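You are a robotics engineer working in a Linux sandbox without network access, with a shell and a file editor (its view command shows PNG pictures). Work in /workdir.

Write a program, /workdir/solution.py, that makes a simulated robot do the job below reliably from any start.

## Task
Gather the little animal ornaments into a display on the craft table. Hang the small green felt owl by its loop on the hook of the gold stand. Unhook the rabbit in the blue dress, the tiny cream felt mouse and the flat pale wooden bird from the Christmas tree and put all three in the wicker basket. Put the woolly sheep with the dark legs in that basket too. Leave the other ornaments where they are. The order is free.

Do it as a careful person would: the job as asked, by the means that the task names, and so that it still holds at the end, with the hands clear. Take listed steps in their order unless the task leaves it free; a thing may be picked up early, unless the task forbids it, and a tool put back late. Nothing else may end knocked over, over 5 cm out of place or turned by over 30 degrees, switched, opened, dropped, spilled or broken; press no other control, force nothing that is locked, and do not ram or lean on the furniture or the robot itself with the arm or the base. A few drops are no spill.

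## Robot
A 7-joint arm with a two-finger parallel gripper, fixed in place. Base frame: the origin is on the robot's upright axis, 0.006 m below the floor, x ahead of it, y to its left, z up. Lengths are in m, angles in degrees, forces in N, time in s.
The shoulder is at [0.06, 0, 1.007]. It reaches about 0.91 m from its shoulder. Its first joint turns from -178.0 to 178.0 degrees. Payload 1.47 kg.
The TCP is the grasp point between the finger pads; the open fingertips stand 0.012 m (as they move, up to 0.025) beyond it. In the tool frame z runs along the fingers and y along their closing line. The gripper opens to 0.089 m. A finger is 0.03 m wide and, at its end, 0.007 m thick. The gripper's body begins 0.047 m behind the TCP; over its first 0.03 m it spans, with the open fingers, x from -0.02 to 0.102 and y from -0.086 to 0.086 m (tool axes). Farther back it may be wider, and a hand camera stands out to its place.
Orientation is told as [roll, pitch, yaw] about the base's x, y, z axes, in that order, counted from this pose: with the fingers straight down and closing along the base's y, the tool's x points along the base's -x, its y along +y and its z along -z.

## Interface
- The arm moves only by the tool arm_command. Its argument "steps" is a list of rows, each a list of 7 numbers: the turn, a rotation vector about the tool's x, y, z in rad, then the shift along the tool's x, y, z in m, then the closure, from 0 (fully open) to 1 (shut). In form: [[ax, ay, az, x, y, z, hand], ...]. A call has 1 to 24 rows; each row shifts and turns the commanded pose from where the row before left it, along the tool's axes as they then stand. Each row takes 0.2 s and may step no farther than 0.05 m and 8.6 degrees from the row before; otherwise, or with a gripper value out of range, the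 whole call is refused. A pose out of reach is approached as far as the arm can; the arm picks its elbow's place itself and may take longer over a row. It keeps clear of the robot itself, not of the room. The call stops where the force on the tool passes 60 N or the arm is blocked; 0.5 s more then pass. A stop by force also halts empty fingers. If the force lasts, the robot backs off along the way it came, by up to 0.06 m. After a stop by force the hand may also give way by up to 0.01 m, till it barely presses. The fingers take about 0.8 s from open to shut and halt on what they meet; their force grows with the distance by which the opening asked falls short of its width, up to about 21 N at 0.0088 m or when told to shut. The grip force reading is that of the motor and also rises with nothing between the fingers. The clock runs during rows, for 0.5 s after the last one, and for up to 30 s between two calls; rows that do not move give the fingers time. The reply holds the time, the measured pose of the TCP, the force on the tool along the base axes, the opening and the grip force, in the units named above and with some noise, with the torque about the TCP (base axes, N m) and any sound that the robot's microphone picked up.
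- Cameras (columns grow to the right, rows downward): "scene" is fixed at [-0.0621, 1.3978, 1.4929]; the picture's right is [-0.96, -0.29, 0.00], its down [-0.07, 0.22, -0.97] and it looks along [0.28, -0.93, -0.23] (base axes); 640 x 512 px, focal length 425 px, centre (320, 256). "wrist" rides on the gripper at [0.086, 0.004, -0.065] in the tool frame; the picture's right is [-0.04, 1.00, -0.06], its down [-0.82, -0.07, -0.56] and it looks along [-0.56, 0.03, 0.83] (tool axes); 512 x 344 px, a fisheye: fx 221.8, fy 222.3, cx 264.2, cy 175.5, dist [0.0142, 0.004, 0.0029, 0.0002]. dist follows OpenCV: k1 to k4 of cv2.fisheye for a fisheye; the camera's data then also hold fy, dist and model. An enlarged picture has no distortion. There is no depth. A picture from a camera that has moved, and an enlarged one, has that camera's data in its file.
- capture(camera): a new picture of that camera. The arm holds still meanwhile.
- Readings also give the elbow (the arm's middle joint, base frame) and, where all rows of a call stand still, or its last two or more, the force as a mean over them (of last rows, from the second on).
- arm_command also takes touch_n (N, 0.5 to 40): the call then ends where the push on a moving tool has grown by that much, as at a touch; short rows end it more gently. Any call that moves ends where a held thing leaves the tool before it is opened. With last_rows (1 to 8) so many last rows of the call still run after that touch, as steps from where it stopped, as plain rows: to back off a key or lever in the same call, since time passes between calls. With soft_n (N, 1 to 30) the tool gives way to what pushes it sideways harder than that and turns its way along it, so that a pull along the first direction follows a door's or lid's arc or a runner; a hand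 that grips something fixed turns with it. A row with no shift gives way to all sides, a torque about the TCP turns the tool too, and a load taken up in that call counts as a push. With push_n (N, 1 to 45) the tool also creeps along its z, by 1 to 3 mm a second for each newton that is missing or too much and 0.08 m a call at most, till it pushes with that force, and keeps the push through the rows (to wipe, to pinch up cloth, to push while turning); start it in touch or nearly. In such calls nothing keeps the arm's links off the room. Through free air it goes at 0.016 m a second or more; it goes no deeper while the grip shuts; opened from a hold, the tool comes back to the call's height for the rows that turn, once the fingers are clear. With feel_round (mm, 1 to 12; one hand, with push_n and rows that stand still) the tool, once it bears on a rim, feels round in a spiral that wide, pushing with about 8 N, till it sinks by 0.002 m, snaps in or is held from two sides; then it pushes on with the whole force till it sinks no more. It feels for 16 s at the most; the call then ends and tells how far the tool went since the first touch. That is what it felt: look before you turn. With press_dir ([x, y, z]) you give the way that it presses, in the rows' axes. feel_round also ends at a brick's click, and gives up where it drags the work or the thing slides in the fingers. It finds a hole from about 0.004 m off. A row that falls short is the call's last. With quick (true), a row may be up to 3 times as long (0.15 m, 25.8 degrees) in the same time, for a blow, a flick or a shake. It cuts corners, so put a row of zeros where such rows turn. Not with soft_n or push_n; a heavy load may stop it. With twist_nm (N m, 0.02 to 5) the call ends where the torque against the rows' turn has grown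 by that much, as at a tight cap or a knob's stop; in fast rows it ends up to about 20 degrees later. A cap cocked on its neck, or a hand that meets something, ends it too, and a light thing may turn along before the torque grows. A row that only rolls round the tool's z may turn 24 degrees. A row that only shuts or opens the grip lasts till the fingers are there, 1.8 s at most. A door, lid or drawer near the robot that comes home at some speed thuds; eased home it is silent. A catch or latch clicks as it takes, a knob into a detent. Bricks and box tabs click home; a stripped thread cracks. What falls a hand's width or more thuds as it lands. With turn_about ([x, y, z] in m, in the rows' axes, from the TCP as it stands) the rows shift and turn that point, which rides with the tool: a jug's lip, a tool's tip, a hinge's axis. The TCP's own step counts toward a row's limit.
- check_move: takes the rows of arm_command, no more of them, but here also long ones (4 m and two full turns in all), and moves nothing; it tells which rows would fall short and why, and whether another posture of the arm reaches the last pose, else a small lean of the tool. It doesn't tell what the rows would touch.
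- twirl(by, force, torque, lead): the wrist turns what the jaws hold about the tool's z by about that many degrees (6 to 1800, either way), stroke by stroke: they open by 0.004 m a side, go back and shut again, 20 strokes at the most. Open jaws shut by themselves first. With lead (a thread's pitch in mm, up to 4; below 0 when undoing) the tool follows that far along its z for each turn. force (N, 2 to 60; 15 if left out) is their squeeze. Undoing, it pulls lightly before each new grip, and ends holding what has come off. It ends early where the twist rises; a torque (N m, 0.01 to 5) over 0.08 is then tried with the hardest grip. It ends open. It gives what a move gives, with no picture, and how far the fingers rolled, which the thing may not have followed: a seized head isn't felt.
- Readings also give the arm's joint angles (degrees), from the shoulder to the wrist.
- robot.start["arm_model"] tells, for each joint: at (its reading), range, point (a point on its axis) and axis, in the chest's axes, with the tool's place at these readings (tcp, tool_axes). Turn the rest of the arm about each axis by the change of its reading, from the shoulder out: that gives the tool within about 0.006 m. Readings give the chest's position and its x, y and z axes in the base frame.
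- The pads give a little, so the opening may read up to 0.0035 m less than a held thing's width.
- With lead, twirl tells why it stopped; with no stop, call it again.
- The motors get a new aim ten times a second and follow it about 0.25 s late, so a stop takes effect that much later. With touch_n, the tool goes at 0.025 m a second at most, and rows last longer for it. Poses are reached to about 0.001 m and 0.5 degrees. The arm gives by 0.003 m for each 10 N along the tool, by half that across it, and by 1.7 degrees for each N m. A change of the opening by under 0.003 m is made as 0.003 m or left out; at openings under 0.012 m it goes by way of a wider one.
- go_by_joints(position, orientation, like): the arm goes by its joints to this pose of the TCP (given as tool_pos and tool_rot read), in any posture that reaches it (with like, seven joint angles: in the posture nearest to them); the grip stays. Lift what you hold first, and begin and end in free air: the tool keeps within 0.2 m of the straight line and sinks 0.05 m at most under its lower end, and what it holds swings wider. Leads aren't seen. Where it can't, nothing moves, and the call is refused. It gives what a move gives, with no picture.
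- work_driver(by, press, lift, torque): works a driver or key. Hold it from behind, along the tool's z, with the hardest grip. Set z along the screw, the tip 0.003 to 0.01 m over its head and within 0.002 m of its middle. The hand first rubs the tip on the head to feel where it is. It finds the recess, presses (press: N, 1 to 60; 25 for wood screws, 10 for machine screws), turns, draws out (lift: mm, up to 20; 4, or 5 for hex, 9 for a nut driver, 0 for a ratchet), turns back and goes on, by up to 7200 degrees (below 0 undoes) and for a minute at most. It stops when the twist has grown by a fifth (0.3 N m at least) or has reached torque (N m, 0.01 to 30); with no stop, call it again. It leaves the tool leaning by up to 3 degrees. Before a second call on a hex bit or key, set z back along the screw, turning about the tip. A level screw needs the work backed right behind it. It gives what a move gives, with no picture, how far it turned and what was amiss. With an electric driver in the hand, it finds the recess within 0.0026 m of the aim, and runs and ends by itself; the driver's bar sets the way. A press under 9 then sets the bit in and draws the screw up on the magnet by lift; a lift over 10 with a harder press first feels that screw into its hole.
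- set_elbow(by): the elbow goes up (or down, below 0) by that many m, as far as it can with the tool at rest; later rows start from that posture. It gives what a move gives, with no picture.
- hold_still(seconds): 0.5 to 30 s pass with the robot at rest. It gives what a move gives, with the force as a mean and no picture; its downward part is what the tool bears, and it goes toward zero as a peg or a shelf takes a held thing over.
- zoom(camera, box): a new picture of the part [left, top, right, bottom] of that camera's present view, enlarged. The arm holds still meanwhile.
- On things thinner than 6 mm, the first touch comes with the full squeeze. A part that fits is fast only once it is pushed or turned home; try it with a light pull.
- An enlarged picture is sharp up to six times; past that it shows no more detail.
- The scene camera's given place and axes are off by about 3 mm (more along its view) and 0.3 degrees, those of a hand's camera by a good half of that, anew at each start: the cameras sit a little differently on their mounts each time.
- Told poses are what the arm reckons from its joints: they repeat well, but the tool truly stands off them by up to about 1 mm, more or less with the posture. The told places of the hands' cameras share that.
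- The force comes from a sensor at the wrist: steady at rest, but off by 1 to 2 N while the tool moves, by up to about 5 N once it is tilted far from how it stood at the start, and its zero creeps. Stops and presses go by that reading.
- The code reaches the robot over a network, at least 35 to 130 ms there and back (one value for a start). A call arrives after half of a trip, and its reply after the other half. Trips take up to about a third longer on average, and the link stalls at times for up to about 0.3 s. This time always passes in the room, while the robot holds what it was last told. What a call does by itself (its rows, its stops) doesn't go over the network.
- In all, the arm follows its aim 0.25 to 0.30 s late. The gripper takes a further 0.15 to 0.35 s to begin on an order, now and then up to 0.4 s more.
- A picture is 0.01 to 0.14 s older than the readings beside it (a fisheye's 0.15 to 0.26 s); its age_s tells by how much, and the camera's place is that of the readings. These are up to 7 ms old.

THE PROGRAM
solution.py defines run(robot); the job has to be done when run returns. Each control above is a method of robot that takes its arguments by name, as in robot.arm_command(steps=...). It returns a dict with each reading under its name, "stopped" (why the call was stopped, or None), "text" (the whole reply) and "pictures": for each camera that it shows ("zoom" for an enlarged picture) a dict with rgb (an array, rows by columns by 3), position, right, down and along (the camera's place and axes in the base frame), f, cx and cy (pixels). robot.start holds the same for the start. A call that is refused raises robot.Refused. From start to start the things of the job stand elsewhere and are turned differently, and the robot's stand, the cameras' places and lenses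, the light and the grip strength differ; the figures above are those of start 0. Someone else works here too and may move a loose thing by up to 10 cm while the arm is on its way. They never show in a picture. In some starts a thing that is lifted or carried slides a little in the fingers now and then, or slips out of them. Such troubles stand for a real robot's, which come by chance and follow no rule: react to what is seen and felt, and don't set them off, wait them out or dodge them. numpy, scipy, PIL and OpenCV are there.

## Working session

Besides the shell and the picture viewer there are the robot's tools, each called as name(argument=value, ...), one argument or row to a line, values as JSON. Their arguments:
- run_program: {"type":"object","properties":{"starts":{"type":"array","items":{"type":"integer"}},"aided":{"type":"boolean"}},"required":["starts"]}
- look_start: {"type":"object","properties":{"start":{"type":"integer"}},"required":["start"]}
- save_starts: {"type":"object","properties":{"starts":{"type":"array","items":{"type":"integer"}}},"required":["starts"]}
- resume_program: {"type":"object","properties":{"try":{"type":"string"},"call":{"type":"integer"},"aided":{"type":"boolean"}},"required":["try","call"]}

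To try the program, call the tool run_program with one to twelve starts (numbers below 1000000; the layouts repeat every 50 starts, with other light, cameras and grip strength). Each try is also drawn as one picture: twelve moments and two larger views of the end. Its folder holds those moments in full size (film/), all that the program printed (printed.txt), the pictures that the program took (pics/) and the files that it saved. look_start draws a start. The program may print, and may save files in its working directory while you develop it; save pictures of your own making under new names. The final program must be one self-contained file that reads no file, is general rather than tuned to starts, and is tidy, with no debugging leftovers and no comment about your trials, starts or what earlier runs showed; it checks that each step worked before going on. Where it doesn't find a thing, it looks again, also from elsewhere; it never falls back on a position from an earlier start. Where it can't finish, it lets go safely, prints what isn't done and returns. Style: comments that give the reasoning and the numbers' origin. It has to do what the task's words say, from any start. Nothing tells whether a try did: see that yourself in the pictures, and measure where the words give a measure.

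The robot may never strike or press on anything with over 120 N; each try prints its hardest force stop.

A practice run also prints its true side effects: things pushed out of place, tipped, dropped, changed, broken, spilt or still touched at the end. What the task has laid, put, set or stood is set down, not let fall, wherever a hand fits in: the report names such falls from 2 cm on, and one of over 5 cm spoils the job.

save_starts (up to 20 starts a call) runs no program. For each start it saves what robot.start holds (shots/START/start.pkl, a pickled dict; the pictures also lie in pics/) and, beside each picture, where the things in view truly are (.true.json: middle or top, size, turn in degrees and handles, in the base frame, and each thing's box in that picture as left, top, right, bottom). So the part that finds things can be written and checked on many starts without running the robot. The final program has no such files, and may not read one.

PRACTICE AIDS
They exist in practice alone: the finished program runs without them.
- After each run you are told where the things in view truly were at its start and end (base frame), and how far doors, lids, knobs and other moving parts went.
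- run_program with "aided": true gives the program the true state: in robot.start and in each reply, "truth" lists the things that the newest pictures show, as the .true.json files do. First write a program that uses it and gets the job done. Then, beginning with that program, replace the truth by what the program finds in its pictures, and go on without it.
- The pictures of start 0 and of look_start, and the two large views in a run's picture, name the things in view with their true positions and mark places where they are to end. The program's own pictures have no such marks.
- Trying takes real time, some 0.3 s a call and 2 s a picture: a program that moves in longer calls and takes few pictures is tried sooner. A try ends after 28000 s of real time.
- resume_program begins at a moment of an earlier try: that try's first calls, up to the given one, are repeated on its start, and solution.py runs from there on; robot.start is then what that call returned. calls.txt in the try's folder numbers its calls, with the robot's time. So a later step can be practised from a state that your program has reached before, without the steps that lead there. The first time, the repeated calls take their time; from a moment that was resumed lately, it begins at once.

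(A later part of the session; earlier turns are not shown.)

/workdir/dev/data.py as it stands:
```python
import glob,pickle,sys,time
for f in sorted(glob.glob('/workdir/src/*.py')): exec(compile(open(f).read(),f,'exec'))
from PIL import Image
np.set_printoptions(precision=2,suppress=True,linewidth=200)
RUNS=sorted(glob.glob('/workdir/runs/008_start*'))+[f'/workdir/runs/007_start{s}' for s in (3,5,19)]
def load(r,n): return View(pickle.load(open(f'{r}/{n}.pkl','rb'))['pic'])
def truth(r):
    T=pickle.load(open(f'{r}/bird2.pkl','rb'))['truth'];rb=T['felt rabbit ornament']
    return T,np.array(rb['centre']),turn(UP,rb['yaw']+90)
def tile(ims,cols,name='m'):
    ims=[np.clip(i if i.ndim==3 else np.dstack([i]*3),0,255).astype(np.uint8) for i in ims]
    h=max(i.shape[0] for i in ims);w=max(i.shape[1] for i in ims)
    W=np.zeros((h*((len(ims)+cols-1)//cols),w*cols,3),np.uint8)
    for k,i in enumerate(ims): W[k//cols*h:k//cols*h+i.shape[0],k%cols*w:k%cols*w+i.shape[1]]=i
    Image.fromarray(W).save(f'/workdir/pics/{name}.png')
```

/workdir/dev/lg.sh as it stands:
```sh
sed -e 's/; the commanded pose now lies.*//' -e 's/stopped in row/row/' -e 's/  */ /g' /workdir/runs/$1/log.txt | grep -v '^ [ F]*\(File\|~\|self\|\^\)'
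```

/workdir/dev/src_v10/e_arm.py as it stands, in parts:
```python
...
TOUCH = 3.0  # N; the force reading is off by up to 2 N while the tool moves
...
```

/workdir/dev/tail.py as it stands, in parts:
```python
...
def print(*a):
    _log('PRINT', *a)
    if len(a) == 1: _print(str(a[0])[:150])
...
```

```bash
cd /workdir; sh dev/lg.sh 086_start470 | awk '/look_at_stand/{f=1} f' | head -90 | cut -c1-200
```

```text
219 look_at_stand:1317 t397 [0.44 0.321 1.103] [ 35 -25 5 141 31 17 -33] [-1.4 -0.2 -0.2] 0.0889 0.1
221 look_at_stand:1317 t398 [0.377 0.389 1.155] [ 17 -32 32 134 16 24 2] [-0.1 -0.8 0.7] 0.0889 0.0
223 look_at_stand:1317 t401 [0.311 0.453 1.106] [ 11 -31 50 133 -8 24 42] [-0.4 0.2 0.2] 0.0889 0.1
 FIT Stand score=0.97 foot=[0.57 0.507 0.751] yaw=143.25 out=[-0.801 0.598 0. ] tip=[0.509 0.552 1.057] bend=[0.518 0.546 1.049]
 FIT Lying owl/4 likeness=0.7 middle=[0.405 0.387 0.769] yaw=311.61 origin=[0.422 0.368 0.769]
 FIT Lying owl/4 likeness=0.65 middle=[0.349 0.285 0.758] yaw=41.61 origin=[0.368 0.302 0.758]
226 look_at_animal:1267 t405 [0.321 0.383 0.898] [ 24 -7 33 142 1 26 10] [ 0.1 0.4 -0.1] 0.0889 0.1
228 look_at_animal:1267 t407 [0.401 0.309 0.899] [ 20 -7 22 142 9 26 -12] [-0.3 0.3 0.3] 0.0889 0.0
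 FIT Lying owl/2 likeness=0.72 middle=[0.408 0.388 0.765] yaw=311.18 origin=[0.424 0.369 0.765]
 FIT Lying owl/2 likeness=0.32 middle=[0.256 0.351 0.765] yaw=6.42 origin=[0.281 0.354 0.765]
 FIT Lying fit:owl/2 likeness=0.72 middle=[0.408 0.388 0.766] yaw=311.27 origin=[0.424 0.369 0.766]
 FIT Loop lying_loop knot=[0.424 0.369 0.766] seen=[0.62 0.659]
 FIT Loop lying_loop knot=[0.392 0.406 0.764] seen=[0.111 0.024]
230 pick_up:1390 t410 [0.406 0.348 0.896] [ 18 -1 27 137 4 26 42] [0. 0. 0.8] 0.0576 0.1
231 pick_up:1390 t413 [0.407 0.388 0.895] [ 21 14 25 114 5 52 91] [-0.6 0. 0.4] 0.0581 0.1
 FIT Lying fit:owl/1 likeness=0.69 middle=[0.412 0.387 0.766] yaw=309.46 origin=[0.428 0.368 0.766]
233 pick_up:1396 t417 [0.407 0.388 0.825] [ 23 22 23 117 2 43 92] [-0.6 0.3 0.2] 0.0576 0.1
234 pick_up:1398 t420 [0.407 0.389 0.774] [ 25 28 21 117 0 36 92] [-0.4 -0.5 0.7] 0.0576 0.1 row 13: TOUCH
235 pick_up:1403 t421 [0.406 0.388 0.779] [ 24 27 22 118 1 37 92] [-0.4 0.1 0. ] 0.0581 0.1
236 take:808 t423 [0.407 0.388 0.779] [ 25 27 21 117 0 37 92] [-0.2 -0.2 1. ] 0.0176 21.0
237 take:809 t424 [0.407 0.388 0.779] [ 25 27 21 117 0 37 92] [-0.3 -0.2 0.6] 0.0167 21.3
238 pick_up:1406 t426 [0.406 0.388 0.825] [ 24 22 22 116 3 43 92] [-0.7 0. 0.1] 0.0165 21.0
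239 pick_up:1406 t428 [0.407 0.387 0.895] [ 22 14 24 114 6 52 90] [-0.1 -0.1 0. ] 0.0165 21.2
240 approach:1051 t431 [0.375 0.387 0.911] [ 18 3 33 126 -3 41 2] [-0.5 -0.1 0.4] 0.0167 20.7
241 raise_elbow:823 t432 [0.376 0.387 0.911] [ 19 3 33 126 -3 41 2] [-0.7 -0.1 0.1] 0.0167 21.0 out of reach, approached as far as the arm can: row 1
242 approach:1054 t435 [0.406 0.426 1.013] [ 67 15 -18 149 -2 -66 5] [-0.5 -0.9 0. ] 0.0167 21.0
243 approach:1056 t436 [0.435 0.495 1.026] [ 66 20 -16 135 -2 -55 7] [-0.9 -0.4 0.5] 0.0167 20.7
244 approach:1058 t440 [0.482 0.556 1.013] [ 64 32 -14 117 -3 -49 9] [-0.6 0.2 0.1] 0.0167 21.2
 FIT Loop measured knot=[0.494 0.567 1.026] seen=[0.546 0.899]
247 thread:1069 t442 [0.481 0.554 1.028] [ 68 29 -16 118 6 -45 4] [-0.3 -0.4 0.3] 0.0167 21.0
248 thread:1069 t443 [0.495 0.544 1.028] [ 65 29 -15 118 2 -45 6] [-0.3 -0.6 0.4] 0.0167 20.4
249 thread:1069 t445 [0.506 0.536 1.022] [ 63 30 -15 118 0 -45 8] [-0.1 -0.3 0.7] 0.0167 21.1
250 thread:1069 t446 [0.516 0.529 1.02 ] [ 61 30 -15 118 -2 -46 9] [-0.9 -0.5 -0.1] 0.0167 20.8
 FIT Loop measured knot=[0.524 0.544 1.037] seen=[0.56 0.928]
254 caught:1090 t448 [0.52 0.524 1.015] [ 60 30 -15 118 -4 -46 10] [-0.5 -0.1 0.6] 0.0167 20.7
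255 caught:1092 t453 [0.52 0.525 0.995] [ 60 34 -14 117 -3 -49 10] [0. 0.7 2.9] 0.0167 20.4
256 thread:1075 t455 [0.515 0.529 1.018] [ 61 30 -14 118 -2 -46 9] [-0.6 -0.5 0.2] 0.0167 21.0
257 thread:1075 t456 [0.506 0.536 1.023] [ 62 30 -14 118 -1 -46 8] [-0.9 0.1 -0.3] 0.0167 21.3
258 thread:1075 t457 [0.495 0.543 1.027] [ 66 29 -16 118 2 -45 7] [-0.5 -0.5 0.5] 0.0167 20.2
259 thread:1075 t458 [0.48 0.554 1.028] [ 69 29 -16 118 6 -45 5] [-0.7 0.2 0.2] 0.0167 20.7
260 thread:1075 t459 [0.483 0.557 1.014] [ 64 32 -14 117 -4 -49 10] [-0.4 -0.5 0.4] 0.0167 20.7
 FIT Loop measured knot=[0.49 0.572 1.031] seen=[0.587 0.906]
263 thread:1069 t461 [0.486 0.549 1.023] [ 67 30 -16 118 4 -46 6] [-0.5 -0.2 0.5] 0.0167 20.6
264 thread:1069 t462 [0.497 0.541 1.023] [ 65 29 -16 118 1 -45 7] [-0.3 -0.1 0.3] 0.0167 20.7
265 thread:1069 t464 [0.511 0.532 1.016] [ 62 30 -15 118 -2 -46 9] [-0.3 0. 0.7] 0.0167 20.9
266 thread:1069 t465 [0.519 0.525 1.016] [ 61 31 -15 118 -3 -47 10] [-0.7 0. 0.6] 0.0167 21.0
 FIT Loop measured knot=[0.527 0.54 1.032] seen=[0.566 0.921]
270 caught:1090 t467 [0.52 0.524 1.014] [ 60 31 -15 118 -4 -47 10] [-0.7 -0.2 0.5] 0.0167 20.6
271 caught:1092 t472 [0.52 0.524 0.995] [ 60 34 -15 117 -3 -49 10] [0. 0.1 3.2] 0.0167 20.2
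272 thread:1075 t473 [0.518 0.525 1.013] [ 60 31 -15 118 -3 -47 10] [-0.8 -0.4 0.6] 0.0167 21.3
273 thread:1075 t474 [0.512 0.531 1.017] [ 62 30 -15 118 -2 -46 8] [ 0. -0.2 0.5] 0.0165 20.4
274 thread:1075 t475 [0.497 0.541 1.022] [ 65 29 -15 118 2 -45 6] [-0.3 0.1 0.1] 0.0167 20.8
275 thread:1075 t476 [0.486 0.55 1.023] [ 66 30 -15 118 4 -47 5] [-0.4 -0.3 0.6] 0.0167 20.7
276 thread:1075 t477 [0.483 0.556 1.015] [ 63 32 -13 117 -3 -49 9] [-0.4 -0.1 0.2] 0.0167 21.0
 FIT Loop measured knot=[0.494 0.567 1.026] seen=[0.562 0.927]
279 thread:1069 t479 [0.482 0.555 1.028] [ 67 29 -15 118 6 -46 4] [ 0. -0.5 0.6] 0.0167 21.3
280 thread:1069 t480 [0.493 0.546 1.029] [ 65 29 -14 118 3 -46 5] [-0.9 -0.1 0.2] 0.0167 21.3
281 thread:1069 t482 [0.506 0.538 1.024] [ 64 31 -16 117 0 -47 9] [-0.8 0.1 -1.2] 0.0167 21.0
282 thread:1069 t484 [0.515 0.529 1.02 ] [ 62 31 -16 117 -3 -47 10] [-0.4 -0.3 -1.5] 0.0167 20.5
 FIT Loop measured knot=[0.524 0.543 1.037] seen=[0.533 0.921]
286 caught:1090 t486 [0.52 0.524 1.015] [ 61 31 -16 117 -4 -48 11] [-0.3 0.3 0.4] 0.0167 20.6
287 caught:1092 t492 [0.521 0.526 0.994] [ 61 35 -16 117 -4 -51 11] [-0.8 0.3 2.4] 0.0167 21.0
288 thread:1075 t493 [0.516 0.529 1.019] [ 62 30 -16 118 -3 -46 10] [-0.5 -0.2 0.6] 0.0167 21.0
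289 thread:1075 t494 [0.505 0.538 1.023] [ 64 31 -16 117 0 -48 8] [-0.8 -0.1 -2.1] 0.0167 21.0
290 thread:1075 t495 [0.494 0.546 1.03 ] [ 66 29 -16 118 3 -46 6] [-1. 0. -1.2] 0.0167 20.6
291 thread:1075 t496 [0.481 0.555 1.028] [ 68 30 -16 118 6 -46 4] [-0.8 0. -2.6] 0.0167 21.3
292 thread:1075 t497 [0.482 0.557 1.016] [ 63 32 -13 117 -3 -49 9] [-0.5 0. 0.4] 0.0167 20.6
PRINT The owl: the loop did not go over the hook.
293 to_table:1201 t499 [0.436 0.494 1.026] [ 65 20 -14 135 -3 -55 6] [-0.3 -0.1 -4. ] 0.0165 21.5
294 to_table:1201 t501 [0.406 0.426 1.014] [ 64 14 -14 149 -2 -66 4] [-0.9 0.8 0.3] 0.0167 20.3
295 to_table:1201 t504 [0.385 0.401 0.949] [ 28 -6 24 140 7 15 -5] [-1.9 -1.4 2.3] 0.0 17.6 row 8: the held thing left the tool; the commanded pose is now the measured one
PRINT On the way back: it slipped from the fingers.
296 to_table:1208 t506 [0.26 0.371 1.22 ] [ 32 -4 28 78 2 105 -1] [0.2 0.2 0.3] 0.0 17.6
297 untwist:828 t508 [0.26 0.37 1.22] [ 50 -4 10 78 1 105 0] [-0.4 0.1 0.4] 0.0 17.0
298 set_down:1460 t509 [0.259 0.369 1.219] [ 50 -31 8 115 7 66 -5] [0.1 0.2 0.7] 0.0 16.7
300 set_down:1463 t514 [0.041 0.671 0.923] [ 81 46 20 59 -15 76 -83] [-0.7 0.2 0.2] 0.0 17.7
301 set_down:1465 t520 [0.042 0.671 0.806] [ 81 51 17 70 -15 61 -82] [-0.2 -0.1 0.7] 0.0 17.5
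302 set_down:1465 t522 [0.043 0.67 0.775] [ 81 54 17 70 -16 58 -82] [0. 0. 1.4] 0.0 17.1 row 8: TOUCH
303 set_down:1466 t524 [0.042 0.67 0.776] [ 81 54 17 71 -16 58 -82] [-0.7 0.8 2.7] 0.0196 0.1
304 set_down:1466 t526 [0.042 0.67 0.775] [ 81 54 17 71 -16 58 -82] [-0.1 0. 2.3] 0.04 0.2
305 set_down:1466 t528 [0.042 0.67 0.774] [ 81 54 17 71 -16 58 -82] [-0.4 0.1 0.6] 0.0601 0.1
306 to_table:1201 t531 [0.04 0.671 0.924] [ 81 46 20 60 -14 76 -83] [-0.6 0. 0.1] 0.0601 0.0
307 to_table:1208 t535 [0.257 0.368 1.22 ] [ 58 -4 4 79 0 105 1] [ 0.1 0.2 -0.3] 0.0596 0.0
308 untwist:828 t536 [0.259 0.37 1.22 ] [ 58 -4 4 78 0 105 0] [-0.2 0. 0.2] 0.0601 0.0
309 to_table:1208 t537 [0.26 0.37 1.22] [ 58 -4 3 79 0 105 0] [-0.1 -0.2 0.7] 0.0601 0.0
310 untwist:828 t538 [0.259 0.369 1.22 ] [ 58 -4 3 79 0 105 0] [-0.5 0.2 0.4] 0.0601 0.0
311 survey_table:1240 t540 [0.006 0.467 1.249] [ 74 -20 17 101 9 69 -6] [-0.6 -0.3 0.7] 0.0596 0.0
313 survey_table:1240 t542 [0.081 0.35 1.149] [ 72 -48 9 137 12 61 -10] [-0.7 0.4 0.1] 0.0596 0.1
315 survey_table:1240 t544 [0.209 0.446 1.251] [ 62 -19 8 100 4 69 -3] [-0.2 0.4 0.5] 0.0601 0.0
317 survey_table:1240 t546 [0.225 0.308 1.148] [ 58 -48 2 138 3 60 -2] [-0.3 0.3 0.7] 0.0601 0.0
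```

```bash
cd /workdir; sh dev/lg.sh 086_start465 | grep -v -E "FIT Lying (basket|foot)|survey_table|untwist" | sed -n 18,140p | cut -c1-170
```

```text
 FIT Lying fit:sheep/1 likeness=0.73 middle=[0.361 0.222 0.765] yaw=318.43 origin=[0.374 0.207 0.765]
27 pick_up:1396 t44 [0.361 0.22 0.817] [ 10 -3 26 148 2 35 78] [0. 0. 0.3] 0.078 0.1
28 pick_up:1398 t47 [0.361 0.22 0.768] [ 10 7 25 149 -7 25 85] [-0.4 -0.2 1.2] 0.078 0.0 row 12: TOUCH
29 pick_up:1403 t48 [0.361 0.22 0.778] [ 10 4 25 149 -4 27 83] [ 0.3 -0.3 0.1] 0.078 0.1
30 take:808 t50 [0.361 0.22 0.78 ] [ 10 4 25 149 -4 27 83] [-2.2 -1.5 7.4] 0.0288 21.9
31 take:809 t51 [0.361 0.22 0.781] [ 10 4 25 149 -4 27 83] [-2.3 -1.8 7.9] 0.0269 25.5
32 pick_up:1406 t53 [0.361 0.22 0.814] [ 10 -2 26 148 2 35 78] [ 0.1 -0.1 0. ] 0.0265 25.0
33 pick_up:1406 t55 [0.361 0.219 0.885] [ 11 -13 24 144 7 48 74] [ 0.1 -0.1 0.1] 0.0265 25.2
34 lay_in_basket:1416 t58 [0.287 0.374 0.909] [ 26 -2 32 129 1 53 13] [0.2 0.1 0.1] 0.0265 24.5
35 lay_in_basket:1416 t59 [0.232 0.432 0.921] [ 32 -4 34 131 13 45 -26] [-0.4 -0.6 0.2] 0.0 14.3 heard: thud row 6: the held thing left the tool; the commanded pose is no
PRINT The sheep: it slipped from the fingers.
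36 lay_in_basket:1416 t61 [0.134 0.499 0.934] [ 38 2 37 125 29 45 -81] [-0.1 0.1 0.1] 0.0 22.5
38 lay_in_basket:1419 t64 [0.135 0.497 0.885] [ 39 8 37 129 28 36 -83] [ 0.1 0. -0.1] 0.0 22.2
39 lay_in_basket:1421 t70 [0.134 0.498 0.787] [ 42 23 36 131 24 20 -85] [ 0.1 -1.1 1.6] 0.0 22.1 row 22: TOUCH
40 lay_in_basket:1429 t70 [0.134 0.498 0.79 ] [ 41 22 36 131 24 21 -85] [ 0. -0.2 0. ] 0.0 23.0
41 lay_in_basket:1430 t72 [0.134 0.498 0.79 ] [ 41 22 36 131 24 21 -85] [ 0. -0.1 -0.1] 0.02 0.1
42 lay_in_basket:1430 t74 [0.134 0.498 0.79 ] [ 41 22 36 131 24 21 -85] [ 0. -0.2 -0.2] 0.0407 0.0
43 lay_in_basket:1430 t76 [0.134 0.498 0.79 ] [ 41 22 36 131 24 21 -85] [ 0. -0.2 -0.2] 0.0607 0.0
44 lay_in_basket:1436 t78 [0.136 0.497 0.885] [ 37 8 39 129 28 36 -82] [ 0. -0.2 -0.1] 0.0607 0.0
45 lay_in_basket:1436 t79 [0.134 0.498 0.934] [ 36 2 39 125 28 45 -81] [-0.1 -0.1 -0.2] 0.0607 0.1
46 lay_in_basket:1437 t82 [0.134 0.499 0.934] [ 36 2 39 125 28 45 -80] [ 0. -0.4 -0.1] 0.0 22.5
47 look_at_basket:1295 t84 [0.109 0.466 1.016] [ 33 -11 35 124 44 64 -36] [ 0.2 -0.1 -0.2] 0.0883 0.1
PRINT The sheep: it was not seen in the basket.
49 to_table:1208 t87 [0.292 0.35 1.22 ] [ 22 -4 32 78 2 105 -2] [0.2 0. 0.2] 0.0883 0.0
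51 to_table:1208 t89 [0.292 0.35 1.22 ] [ 48 -4 8 79 0 105 0] [0. 0.1 0. ] 0.0883 0.0
61 look_at_basket:1295 t104 [0.114 0.467 1.016] [ 68 -9 2 124 37 60 -31] [ 0. -0.1 -0.1] 0.0883 0.1
 FIT Lying sheep/4 likeness=0.69 middle=[0.397 0.622 0.764] yaw=124.36 origin=[0.388 0.64 0.764]
 FIT Lying sheep/4 likeness=0.57 middle=[0.415 0.331 0.771] yaw=220.67 origin=[0.398 0.32 0.771]
63 look_at_animal:1267 t108 [0.304 0.602 0.902] [74 26 -7 99 2 37 6] [0.4 0.1 0.3] 0.0883 0.1
65 look_at_animal:1267 t110 [0.399 0.549 0.903] [ 63 26 -6 100 6 37 -7] [ 0.3 -0.1 0.2] 0.0883 0.2
 FIT Lying sheep/2 likeness=0.67 middle=[0.392 0.618 0.77 ] yaw=123.82 origin=[0.383 0.636 0.77 ]
 FIT Lying sheep/2 likeness=0.4 middle=[0.317 0.684 0.761] yaw=9.33 origin=[0.337 0.685 0.761]
 FIT Lying fit:sheep/2 likeness=0.67 middle=[0.393 0.618 0.767] yaw=123.9 origin=[0.384 0.636 0.767]
 FIT Lying fit:owl/2 likeness=0.61 middle=[0.39 0.623 0.77 ] yaw=46.32 origin=[0.408 0.641 0.77 ]
 FIT Loop lying_loop knot=[0.384 0.632 0.767] seen=[0.624 0.542]
 FIT Loop lying_loop knot=[0.405 0.608 0.772] seen=[0.249 0.297]
67 pick_up:1390 t114 [0.393 0.618 0.89 ] [ 59 53 6 51 -5 74 -60] [ 0.5 -0.3 0.6] 0.0775 0.1
 FIT Lying fit:sheep/1 likeness=0.71 middle=[0.393 0.618 0.767] yaw=123.19 origin=[0.384 0.636 0.767]
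69 pick_up:1396 t118 [0.394 0.617 0.819] [ 58 59 6 52 -6 69 -60] [0. 0. 0.3] 0.0775 0.0
70 pick_up:1398 t120 [0.394 0.618 0.813] [ 58 59 6 53 -6 68 -60] [-0.1 -0.2 1.1] 0.0775 0.4 row 4: TOUCH
PRINT The sheep: the fingers did not meet the table where it was seen.
71 to_table:1201 t121 [0.393 0.616 0.818] [ 58 58 6 53 -6 69 -60] [-0.1 -0.3 -0.1] 0.0775 0.1
72 to_table:1201 t123 [0.394 0.62 0.89 ] [ 58 54 7 49 -6 75 -60] [ 0.6 -0.2 0.2] 0.0775 0.0
73 to_table:1208 t126 [0.29 0.351 1.22 ] [ 54 -4 2 79 0 105 0] [0. 0. 0.] 0.0775 0.1
75 to_table:1208 t128 [0.292 0.35 1.22 ] [ 54 -4 2 79 0 105 0] [0.1 0.1 0. ] 0.0775 0.0
85 look_at_basket:1295 t142 [0.114 0.464 1.016] [ 75 -9 -4 125 37 60 -31] [ 0.2 -0.3 -0.1] 0.0775 0.0
 FIT Lying sheep/4 likeness=0.71 middle=[0.395 0.621 0.763] yaw=123.68 origin=[0.386 0.639 0.763]
 FIT Lying sheep/4 likeness=0.58 middle=[0.416 0.325 0.767] yaw=43.08 origin=[0.433 0.337 0.767]
87 look_at_animal:1267 t147 [0.303 0.601 0.903] [ 80 27 -13 99 6 38 3] [0.7 0.2 0.3] 0.0883 0.1
89 look_at_animal:1267 t149 [0.397 0.549 0.903] [ 68 26 -12 100 10 37 -10] [0.5 0. 0.4] 0.0883 0.1
 FIT Lying sheep/2 likeness=0.71 middle=[0.396 0.617 0.767] yaw=121.4 origin=[0.388 0.635 0.767]
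 FIT Lying sheep/2 likeness=0.41 middle=[0.318 0.684 0.757] yaw=9.86 origin=[0.338 0.685 0.757]
 FIT Lying fit:sheep/2 likeness=0.71 middle=[0.396 0.616 0.767] yaw=121.19 origin=[0.388 0.635 0.767]
 FIT Lying fit:owl/2 likeness=0.64 middle=[0.393 0.617 0.763] yaw=18.33 origin=[0.417 0.625 0.763]
 FIT Loop lying_loop knot=[0.387 0.632 0.768] seen=[0.843 0.581]
 FIT Loop lying_loop knot=[0.407 0.608 0.774] seen=[0.194 0.404]
91 set_fingertips:1341 t154 [0.399 0.548 0.903] [ 68 26 -12 100 11 37 -11] [0.6 0. 0.5] 0.0 22.8
92 set_fingertips:1342 t155 [0.397 0.568 0.897] [ 64 43 -8 67 5 70 -34] [ 0.3 -0.1 0.1] 0.0 23.3
93 set_fingertips:1344 t161 [0.396 0.568 0.779] [ 63 50 -6 75 5 55 -35] [0.2 0. 0.2] 0.0 22.8
94 set_fingertips:1344 t162 [0.397 0.568 0.776] [ 63 50 -6 75 5 55 -35] [ 0.2 -0.1 1.1] 0.0 22.5 row 3: TOUCH
95 shove:1359 t163 [0.396 0.568 0.778] [ 63 50 -6 75 5 55 -35] [0.1 0.1 0.1] 0.0 23.2
96 shove:1361 t166 [0.395 0.626 0.777] [ 64 65 -5 48 5 67 -31] [ 0.4 -0.2 0.1] 0.0 22.6
97 shove:1362 t168 [0.396 0.568 0.779] [ 63 50 -5 75 4 55 -34] [ 0.2 -0.3 0.3] 0.0 22.4
98 shove:1362 t170 [0.398 0.569 0.896] [ 62 43 -4 66 3 71 -33] [0.4 0.1 0. ] 0.0 22.3
 FIT Lying sheep/4 likeness=0.71 middle=[0.395 0.621 0.763] yaw=123.68 origin=[0.386 0.639 0.763]
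 FIT Lying sheep/4 likeness=0.58 middle=[0.416 0.325 0.767] yaw=43.08 origin=[0.433 0.337 0.767]
99 look_at_animal:1267 t174 [0.302 0.601 0.904] [ 78 26 -11 99 5 37 4] [0.6 0.2 0.6] 0.0883 0.0
101 look_at_animal:1267 t176 [0.398 0.55 0.903] [ 67 26 -10 100 9 37 -9] [ 0.5 -0.1 0.3] 0.0883 0.1
 FIT Lying sheep/2 likeness=0.7 middle=[0.395 0.676 0.761] yaw=120.45 origin=[0.388 0.695 0.761]
 FIT Lying sheep/2 likeness=0.4 middle=[0.37 0.777 0.768] yaw=211.78 origin=[0.352 0.769 0.768]
 FIT Lying fit:sheep/2 likeness=0.71 middle=[0.396 0.676 0.764] yaw=118.56 origin=[0.389 0.694 0.764]
 FIT Lying fit:owl/2 likeness=0.65 middle=[0.392 0.679 0.755] yaw=206.28 origin=[0.369 0.668 0.755]
 FIT Loop lying_loop knot=[0.39 0.693 0.763] seen=[0.63 0.707]
 FIT Loop lying_loop knot=[0.408 0.668 0.759] seen=[0.223 0.373]
103 pick_up:1390 t180 [0.397 0.674 0.89 ] [ 50 55 13 55 18 57 -71] [ 0.5 0. -0.2] 0.0775 0.0
 FIT Lying fit:sheep/1 likeness=0.76 middle=[0.397 0.675 0.764] yaw=119.12 origin=[0.39 0.694 0.764]
105 pick_up:1396 t184 [0.397 0.676 0.82 ] [ 50 60 14 58 18 50 -74] [ 0.1 -0.1 0. ] 0.0775 0.1
106 pick_up:1398 t185 [0.396 0.676 0.817] [ 50 60 14 58 18 50 -74] [ 0.2 -0.2 0.7] 0.0775 0.0 row 3: TOUCH
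PRINT The sheep: the fingers did not meet the table where it was seen.
107 to_table:1201 t186 [0.396 0.676 0.82 ] [ 50 60 14 58 19 50 -73] [ 0.4 -0.1 0. ] 0.0775 0.0
108 to_table:1201 t188 [0.398 0.675 0.889] [ 49 55 14 55 17 57 -71] [ 0.5 0. -0.1] 0.0775 0.2
109 to_table:1208 t191 [0.29 0.35 1.22] [ 50 -4 6 79 1 105 0] [ 0.4 -0.1 0.3] 0.0775 0.1
111 to_table:1208 t193 [0.291 0.351 1.22 ] [ 50 -4 6 78 0 105 -1] [0.2 0. 0.1] 0.0775 0.1
121 look_at_basket:1295 t210 [0.111 0.468 1.017] [ 76 -9 -5 124 37 60 -30] [0. 0.1 0. ] 0.0775 0.1
 FIT Lying sheep/4 likeness=0.7 middle=[0.398 0.682 0.761] yaw=119.51 origin=[0.39 0.701 0.761]
 FIT Lying sheep/4 likeness=0.59 middle=[0.422 0.329 0.766] yaw=226.67 origin=[0.41 0.312 0.766]
123 look_at_animal:1267 t214 [0.289 0.621 0.903] [ 82 29 -14 95 7 39 3] [ 0.4 -0.1 0.5] 0.0883 0.1
125 look_at_animal:1267 t216 [0.385 0.573 0.903] [ 70 28 -12 96 10 38 -10] [ 0.5 -0.1 0.3] 0.0883 0.1
 FIT Lying sheep/2 likeness=0.72 middle=[0.396 0.675 0.765] yaw=119.74 origin=[0.388 0.693 0.765]
 FIT Lying sheep/2 likeness=0.36 middle=[0.316 0.684 0.751] yaw=7.87 origin=[0.336 0.684 0.751]
 FIT Lying fit:sheep/2 likeness=0.72 middle=[0.396 0.675 0.765] yaw=118.77 origin=[0.389 0.693 0.765]
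 FIT Lying fit:owl/2 likeness=0.66 middle=[0.392 0.676 0.761] yaw=25.05 origin=[0.415 0.687 0.761]
 FIT Loop lying_loop knot=[0.389 0.692 0.762] seen=[0.554 0.684]
 FIT Loop lying_loop knot=[0.408 0.671 0.775] seen=[0.338 0.29 ]
127 set_fingertips:1341 t221 [0.386 0.572 0.903] [ 70 28 -12 97 11 38 -10] [0.3 0. 0.3] 0.0 15.2
128 set_fingertips:1342 t222 [0.371 0.633 0.894] [ 69 52 -11 53 10 72 1] [ 0.1 -0.1 0.1] 0.0 15.5
129 set_fingertips:1344 t228 [0.371 0.633 0.778] [ 70 62 -12 53 12 65 1] [ 0.1 -0.1 0.2] 0.0 22.2
130 set_fingertips:1344 t229 [0.37 0.633 0.778] [ 70 63 -12 52 11 66 1] [ 0. -0.1 0.8] 0.0 15.7 row 2: TOUCH
131 shove:1359 t229 [0.37 0.633 0.78 ] [ 70 63 -12 52 11 66 1] [ 0.2 -0.2 0.2] 0.0 15.4
132 shove:1361 t231 [0.381 0.65 0.779] [ 66 77 -10 25 10 78 3] [-0.3 0. 0. ] 0.0 15.3 out of reach, approached as far as the arm can: row 5 (row 5: the arm is stretched; 
PRINT The sheep: the arm fell short of a pose.
133 to_table:1201 t232 [0.37 0.633 0.78 ] [67 62 -7 52 7 66 2] [ 0.3 -0.3 0.2] 0.0 15.1
134 to_table:1201 t235 [0.372 0.632 0.893] [67 52 -7 54 6 71 3] [ 0.3 -0.1 0. ] 0.0 15.0
135 to_table:1208 t238 [0.291 0.352 1.22 ] [ 67 -4 -10 78 -1 105 1] [ 0.2 0. -0.3] 0.0 15.4
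137 set_down:1460 t240 [0.291 0.35 1.22 ] [ 66 -31 -6 115 -5 66 4] [0.8 0.1 0.5] 0.0 15.3
139 set_down:1463 t245 [-0.03 0.671 0.924] [ 96 46 4 56 -3 77 -89] [ 0.2 -0.2 0.1] 0.0 15.1
140 set_down:1465 t252 [-0.031 0.671 0.806] [ 96 52 3 67 -2 61 -89] [ 0.2 -0.2 0.4] 0.0 15.6
141 set_down:1465 t254 [-0.031 0.67 0.776] [ 96 54 3 68 -3 58 -88] [ 0.1 -0.1 1. ] 0.0 15.2 row 8: TOUCH
142 set_down:1466 t256 [-0.031 0.671 0.776] [ 96 54 3 67 -3 58 -88] [-0.2 0.8 2.5] 0.0196 0.1
143 set_down:1466 t258 [-0.031 0.671 0.776] [ 96 54 3 68 -3 58 -88] [ 0.1 -0.3 0.9] 0.0396 0.3
144 set_down:1466 t259 [-0.031 0.671 0.775] [ 96 54 3 68 -3 58 -88] [ 0. -0.1 0.2] 0.0596 0.0
145 to_table:1201 t262 [-0.03 0.671 0.925] [ 95 46 5 56 -4 77 -88] [ 0.1 -0.2 0.1] 0.0596 0.1
146 to_table:1208 t266 [0.292 0.349 1.219] [ 74 -4 -17 79 -1 105 1] [ 0.3 -0.1 0.1] 0.0596 0.0
148 to_table:1208 t269 [0.291 0.351 1.22 ] [ 61 -3 -4 78 0 106 1] [ 0.1 -0.2 0.5] 0.0596 0.1
158 look_at_basket:1295 t285 [0.115 0.464 1.015] [ 75 -9 -5 125 37 60 -30] [ 0. -0.4 -0.3] 0.06 0.1
 FIT Lying sheep/4 likeness=0.71 middle=[0.401 0.682 0.765] yaw=125.37 origin=[0.392 0.7 0.765]
 FIT Lying sheep/4 likeness=0.58 middle=[0.415 0.33 0.774] yaw=217.72 origin=[0.398 0.32 0.774]
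160 look_at_animal:1267 t290 [0.289 0.621 0.904] [ 81 29 -13 95 6 39 3] [ 0.5 -0.4 0.2] 0.0888 0.1
162 look_at_animal:1267 t292 [0.388 0.571 0.904] [ 69 28 -11 96 10 39 -10] [ 0.6 -0.3 0.4] 0.0888 0.0
 FIT Lying sheep/2 likeness=0.71 middle=[0.401 0.679 0.766] yaw=125.17 origin=[0.391 0.697 0.766]
 FIT Lying sheep/2 likeness=0.34 middle=[0.316 0.686 0.756] yaw=12.91 origin=[0.336 0.688 0.756]
 FIT Lying fit:sheep/2 likeness=0.71 middle=[0.401 0.679 0.766] yaw=125.55 origin=[0.391 0.697 0.766]
 FIT Lying fit:owl/2 likeness=0.65 middle=[0.397 0.681 0.763] yaw=30.32 origin=[0.419 0.694 0.763]
```

```bash
cd /workdir/dev; cat pk.py; ls ../runs/086_start470 | grep -E "measured|caught"; python3 pk.py 5 380 '086_start470/2[4-8]*'
```

```text
from data import *
# usage: pk.py cols size globs...
ims=[];n=int(sys.argv[2])
for g in sys.argv[3:]:
    for f in sorted(glob.glob('/workdir/runs/'+g+'*.pkl')):
        im=np.array(pickle.load(open(f,'rb'))['pic']['rgb'])
        k=n/max(im.shape[:2]);im=cv2.resize(im,None,fx=k,fy=k,interpolation=cv2.INTER_AREA)
        cv2.putText(im,f.split('_start')[1][:-4],(2,12),0,0.42,(255,255,0),1);ims.append(im)
tile(ims,int(sys.argv[1]))
253_caught_w.pkl
269_caught_w.pkl
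285_caught_w.pkl
```

View /workdir/pics/m.png

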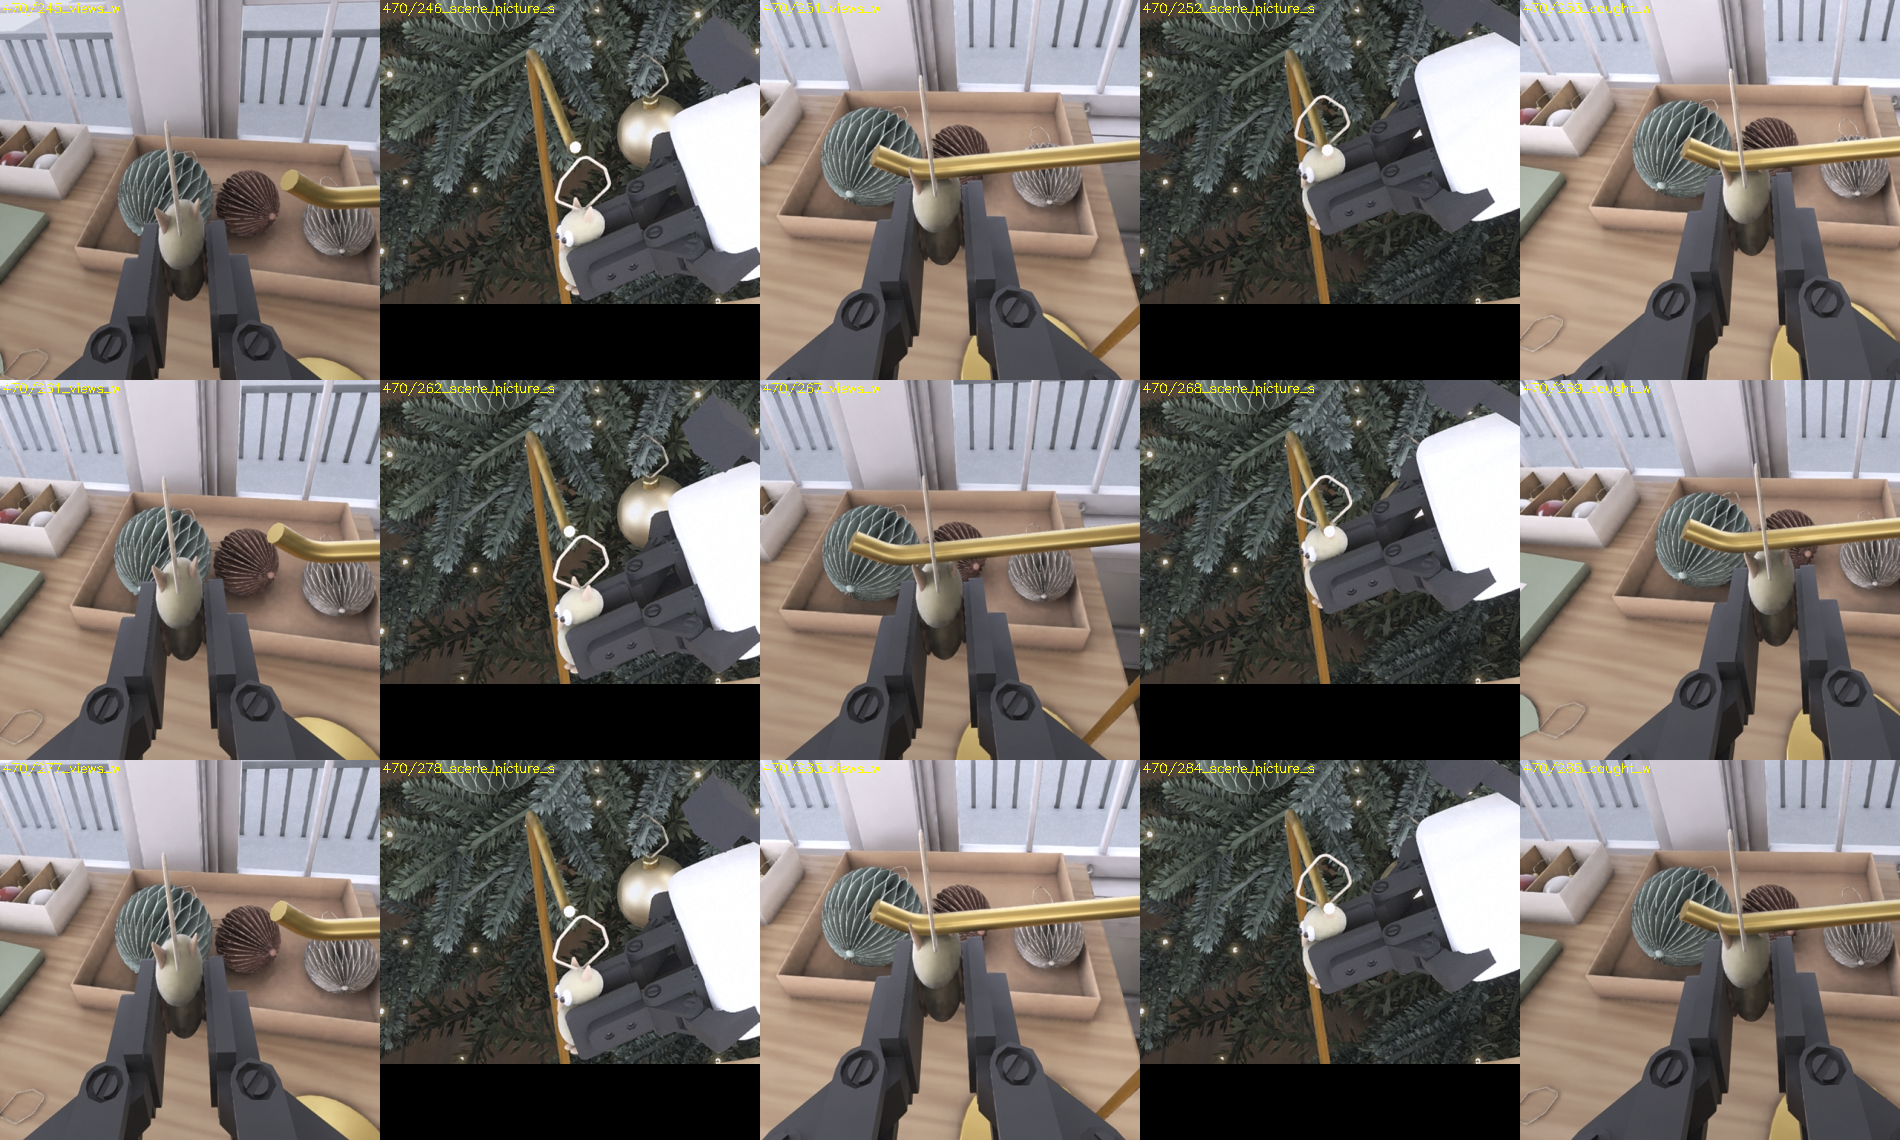

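```bash
cd /workdir; grep -n "LOOP\b\|LOOP_MIDDLE =\|^LOOP\|^ROD\|^CORD" src/*.py | head; grep -n -B3 -A32 "^class Stand" src/c_table.py; python3 - <<'E'
import glob,re
for f in sorted(glob.glob('runs/04[5-9]_*/log.txt')+glob.glob('runs/08[0-6]_*/log.txt')):
    out=[]
    for l in open(f):
        m=re.match(r'\d+ (approach|thread|caught):\d+ t\d+ \[(.*?)\] \[.*?\] \[(.*?)\](.*)',l)
        if m:
            z=float(m[3].split()[2]); p=float(m[2].split()[2])
            if m[1]=='approach': out=['a%.1f'%z]
            else:
                r=re.search(r'row (\d+): TOUCH',m[4])
                out.append(('' if m[1]=='thread' else 'c')+'%.1f'%z+('(T%s)'%r[1] if r else '')+(' dz%.0f'%(1e3*(p-last)) if m[1]=='caught' else ''))
            last=p
    if len(out)>1: print(f[5:17],*out[:9])
E
```

```text
src/b_tree.py:11:LOOP = MM * np.array([(0, 0, 0), (0, 14, 12), (0, 12.5, 23), (0, 2, 34), (0, -2, 34),
src/b_tree.py:13:LOOP_MIDDLE = 17 * MM * UP
src/b_tree.py:14:CORD = 1.8 * MM
src/b_tree.py:73:    points, directions = along_polyline(LOOP, 3 * MM)
src/c_table.py:176:ROD = MM * np.array([(76, 0, 306), (65.5, 0, 298), (-11, 0, 298), (-41, 0, 287), (-48, 0, 183),
src/c_table.py:178:ROD_THICKNESS = 6 * MM
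src/d_owl.py:46:    points, directions = along_polyline(LOOP, 3 * MM)
187-                    .clip(0).mean(1) for v in views], 0)
188-
189-
190:class Stand:
191-    """The gold stand, fitted near a guess at its foot."""
192-
193-    def __init__(self, views, foot):
194-        def score(rows):
195-            return rod_score(views, rows[:, :3], rows[:, 3])
196-
197-        steps = MM * np.arange(-16, 17, 4)
198-        rows = np.append(foot, 0) + grid(steps, steps, steps[3:-3], np.arange(0, 360, 5))
199-        best, self.score = climb(score, rows[np.argsort(-score(rows))[:8]], [3 * MM] * 3 + [3])
200-        self.foot, self.yaw = best[:3], best[3]
201-        self.out = heading(self.yaw)
202-        self.tip, self.bend = self.foot + ROD[:2] @ turn(UP, self.yaw).T
203-
204-    def offset_in(self, view):
205-        """Where an enlarged view shows the stand, against where it was measured; and how clearly.
206-
207-        The whole outline is matched, ends and all: seen along its hook, the stand is one straight line.
208-        """
209-        width = view.pixels(ROD_THICKNESS, self.tip)
210-        corners = view.project(self.foot + ROD @ turn(UP, self.yaw).T)
211-        rod = cv2.polylines(np.zeros_like(view.gold), [np.int32(corners)], False, 1, round(width))
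212-        gold = ramp(view.gold - np.median(view.gold), 0.1, 0.4)
213-        rod, gold = (blur(image, 0.2 * width) - blur(image, width) for image in (rod, gold))
214-        # The search goes three times as far as the fixed camera's usual error. The outline's top is never cut off.
215-        margin = round(4 * width)
216-        match = cv2.matchTemplate(np.pad(gold, ((margin, 0), (0, 0))), rod[:-margin, margin:-margin],
217-                                  cv2.TM_CCORR_NORMED)
218-        _, clarity, _, corner = cv2.minMaxLoc(match)
219-        return view.axes[:, :2] @ np.subtract(corner, margin) * ROD_THICKNESS / width, clarity
045_start152 a0.7 1.0 0.8 1.1 0.6
045_start176 a-0.2 0.0 -0.1 -0.4 0.0
045_start360 a-0.9 -0.9 -0.7 -1.2 -0.7
045_start372 a0.7 0.5 0.6 0.5 0.6
045_start373 a-0.8 -0.7 -0.9 -0.9 -0.8
045_start403 a-0.8 -0.9 -0.9 -0.9 -1.0
045_start409 a0.1 -0.1 0.0 0.1 0.3
045_start414 a-0.6 -0.3 -0.4 -0.4 -0.9
045_start418 a0.5 0.2 0.3 0.3 0.4
045_start420 a0.8 0.3 0.5 0.6 0.5
045_start428 a1.6 1.5 1.8 1.8 1.7
045_start429 a-1.5 -1.7 -1.8 -1.7 -1.6
046_start401 a1.5 0.6 0.8 0.8 1.2
046_start405 a-1.5 -1.8 -1.4 -1.5 -1.4
046_start411 a0.6 0.6 0.4 0.8 0.2
046_start416 a0.0 0.1 0.2 0.2 -0.2
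048_start372 a0.1 -0.2 0.1 0.1 0.2
082_start452 a-0.1 0.0 -0.3 0.1 -0.2
082_start453 a1.2 1.4 1.1 1.2 1.2
082_start460 a-0.1 0.1 -0.2 -0.4 -0.3
082_start462 a-0.7 -0.8 -0.9 -0.5 -0.6
082_start463 a0.0 0.1 -0.1 0.2 0.0
082_start464 a0.2 0.1 -0.2 -0.2 0.1
082_start465 a0.6 0.8 0.7 0.9 0.7
082_start466 a0.3 0.3 0.2 0.5 0.4
082_start467 a-0.2 -0.3 -0.6 -0.3 -0.1
082_start468 a-0.2 -0.1 -0.1 0.4 -0.1
082_start469 a-0.3 0.0 0.0 -0.4 -0.2
083_start460 a0.0 -0.1 -0.1 0.1 0.4 c0.0 dz1 c0.2(T17) dz-14
083_start462 a-0.6 -0.8 -0.6 -0.9 -0.6 c-0.8 dz0 c-0.5(T15) dz-13
083_start465 a0.5 0.8 0.9 0.8 0.7 c0.8 dz1 c1.6(T18) dz-13
083_start468 a-0.1 -0.3 -0.3 -0.4 -0.2 c-0.3 dz0 c0.7(T15) dz-11
086_start453 a1.0 1.2 1.4 1.2 1.1 c1.0 dz1 c2.0(T15) dz-12
086_start454 a2.0 1.7 2.3 2.0 2.0 c1.9 dz-2 c3.2(T18) dz-12
086_start455 a-2.2 -2.1 -1.9 -2.2 -2.1 c-2.0 dz1 c-1.8(T16) dz-13
086_start460 a0.0 0.2 0.1 0.0 0.3 c0.2 dz0 c1.5(T17) dz-13
086_start462 a-0.5 -0.7 -0.5 -0.6 -0.6 c-0.5 dz-1 c0.3(T14) dz-10
086_start468 a0.2 0.3 -0.1 0.4 0.3 c0.5 dz1 c0.5(T18) dz-14
086_start470 a0.1 0.3 0.4 0.7 -0.1 c0.6 dz-5 c2.9 dz-20 0.2 -0.3
086_start471 a-0.7 -0.9 -0.7 -0.6 -0.8 c-0.9 dz0 c0.1(T16) dz-12
086_start472 a-0.3 -0.4 -0.3 -0.3 -0.3 c-0.4 dz0 c0.5(T13) dz-10
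086_start473 a-1.4 -1.4 -1.5 -1.5 -1.2 c-1.2 dz-1 c-0.6(T12) dz-9
086_start474 a0.1 0.0 0.1 0.0 -0.1 c-0.1 dz2 c0.9(T16) dz-13
```

```bash
cd /workdir/dev; python3 pk.py 4 470 '086_start465/05[48]*' '086_start465/06[468]*' '086_start465/10[024]*'; cd ..; sh dev/lg.sh 086_start465 | grep -v FIT | grep -E "to_table|untwist|pass_gate|face_tree|PRINT|unhook" | tail -42 | cut -c1-230
```

```text
PRINT The sheep: the fingers did not meet the table where it was seen.
168 to_table:1201 t302 [0.399 0.679 0.826] [ 55 60 9 55 10 51 -71] [ 0.3 -0.1 0. ] 0.078 0.0
169 to_table:1201 t303 [0.402 0.679 0.896] [ 55 54 9 54 9 56 -69] [ 0.3 -0.4 -0.1] 0.0775 0.0
170 to_table:1208 t307 [0.292 0.35 1.221] [ 55 -4 1 78 0 105 0] [ 0.1 -0.2 0.5] 0.078 0.1
171 untwist:828 t308 [0.291 0.351 1.22 ] [ 55 -3 1 78 0 105 0] [ 0.3 -0.3 0.2] 0.078 0.0
172 to_table:1208 t308 [0.291 0.35 1.22 ] [ 56 -4 1 79 0 105 0] [ 0.3 -0.3 0.2] 0.078 0.0
173 untwist:828 t309 [0.291 0.351 1.22 ] [ 56 -4 1 79 0 105 0] [ 0.2 -0.3 0.2] 0.078 0.1
174 pass_gate:1192 t312 [0.368 0.188 1.499] [ 43 -46 -5 109 -14 37 10] [ 1.6 -0.5 1.1] 0.0775 0.1
175 face_tree:1197 t315 [ 0.345 -0.123 1.51 ] [ 0 -56 -8 118 -37 31 26] [ 1.4 -0.3 0.9] 0.078 0.1
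177 face_tree:1197 t316 [ 0.365 -0.055 1.51 ] [ 9 -56 -7 118 -32 30 23] [ 1.5 -0.4 1.1] 0.078 0.1
179 face_tree:1197 t317 [ 0.36 -0.076 1.51 ] [ 8 -57 -8 118 -35 31 24] [ 1.6 -0.2 1. ] 0.0775 0.0
189 face_tree:1197 t326 [ 0.35 -0.112 1.51 ] [ 1 -56 -8 118 -37 32 26] [ 1.2 -0.2 1. ] 0.078 0.0
196 unhook:1531 t347 [ 0.507 -0.2 1.482] [ 35 -40 -40 107 -31 14 5] [ 1.8 -0.3 1. ] 0.0449 0.0
197 unhook:1533 t348 [ 0.506 -0.2 1.482] [ 35 -40 -41 107 -31 14 5] [ 1.5 -0.3 1.2] 0.0449 0.0
198 unhook:1535 t352 [ 0.595 -0.209 1.482] [ 53 -28 -58 95 -24 10 0] [ 1.6 -0.3 1. ] 0.0449 0.1
201 unhook:1539 t357 [ 0.596 -0.209 1.495] [ 55 -27 -59 92 -23 12 -1] [ 1.5 -0.3 1. ] 0.0124 27.9
217 face_tree:1197 t376 [ 0.343 -0.126 1.51 ] [ 0 -57 -8 118 -38 32 26] [ 1.5 -0.3 1. ] 0.0124 28.6
218 pass_gate:1192 t378 [0.366 0.188 1.502] [ 44 -46 -5 109 -15 37 10] [ 1.3 -0.5 0.8] 0.012 27.6
219 to_table:1208 t381 [0.291 0.351 1.221] [ 55 -4 2 78 0 105 0] [ 0.2 -0.1 0.5] 0.012 28.3
220 untwist:828 t382 [0.291 0.35 1.22 ] [ 55 -4 2 79 0 105 0] [ 0. -0.4 0.2] 0.012 27.9
221 to_table:1208 t382 [0.292 0.351 1.22 ] [ 55 -4 2 78 0 105 0] [ 0.2 -0.1 0.2] 0.012 28.0
222 untwist:828 t383 [0.292 0.351 1.22 ] [ 55 -4 2 78 0 105 0] [ 0.2 -0.2 0.1] 0.012 27.8
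246 to_table:1208 t439 [0.291 0.35 1.22 ] [ 65 -4 -8 79 0 105 1] [ 0. -0.1 0.2] 0.0888 0.1
247 untwist:828 t440 [0.292 0.35 1.22 ] [ 65 -4 -8 79 0 105 0] [-0.1 -0.1 0.2] 0.0888 0.0
248 pass_gate:1192 t443 [0.366 0.189 1.5 ] [ 52 -46 -8 109 -25 39 16] [ 1.5 -0.3 0.5] 0.0888 0.1
249 face_tree:1197 t445 [ 0.343 -0.126 1.509] [ 9 -58 -10 117 -50 37 34] [ 1.4 -0.4 0.7] 0.0888 0.0
257 unhook:1531 t468 [ 0.477 -0.188 1.364] [ -31 -32 -8 118 -109 -15 105] [ 1.3 -0.3 0.9] 0.0547 0.1
258 unhook:1533 t469 [ 0.477 -0.188 1.364] [ -31 -32 -8 118 -109 -15 105] [ 1.4 -0.4 0.9] 0.0547 0.2
259 unhook:1535 t474 [ 0.562 -0.225 1.364] [ -1 -18 -28 105 -116 -5 108] [ 1.1 -0.5 1. ] 0.0547 0.2
262 unhook:1539 t479 [ 0.561 -0.223 1.376] [ -15 -17 -18 104 -107 -9 102] [ 1.3 -0.3 0.9] 0.0048 26.3
278 face_tree:1197 t496 [ 0.333 -0.147 1.509] [ -71 -34 2 80 -127 -57 146] [ 1.6 -0.5 0.6] 0.0048 25.7
279 pass_gate:1192 t499 [0.367 0.189 1.499] [ -52 -24 23 61 -113 -75 149] [ 1.7 -0.6 1. ] 0.0048 26.1
280 to_table:1208 t502 [0.347 0.253 1.387] [-107 -14 117 27 -152 -96 169] [ 1.1 -0.5 0.8] 0.0048 26.4 out of reach, approached as far as the arm can: row 5 (row 5: joint 6, 7 at its end (1 is at the shoulder); short by 0.018 m and
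PRINT The bird: go_by_joints was refused: it found no way there; nothing moved.
282 to_table:1208 t503 [0.346 0.255 1.383] [-102 -12 117 31 -156 -94 169] [ 1.1 -0.5 0.7] 0.0048 26.0 out of reach, approached as far as the arm can: row 1 (row 1: joint 6 at its end (1 is at the shoulder); short by 0.025 m and 6.
PRINT On the way back: go_by_joints was refused: it found no way there; nothing moved.
284 to_table:1208 t504 [0.345 0.255 1.382] [-103 -13 117 30 -155 -95 169] [ 1. -0.4 0.9] 0.0048 26.5 out of reach, approached as far as the arm can: row 1 (row 1: joint 6 at its end (1 is at the shoulder); short by 0.025 m and 7.0
PRINT On the way back: go_by_joints was refused: it found no way there; nothing moved.
286 to_table:1208 t505 [0.345 0.257 1.379] [-104 -13 117 30 -154 -96 169] [ 1. -0.1 0.6] 0.0048 26.2 out of reach, approached as far as the arm can: row 1 (row 1: joint 6 at its end (1 is at the shoulder); short by 0.025 m and 7.0
PRINT On the way back: go_by_joints was refused: it found no way there; nothing moved.
PRINT Stopped: the arm could not get back over the table.
PRINT Not done: the sheep, the bird, the rabbit, the owl.
```

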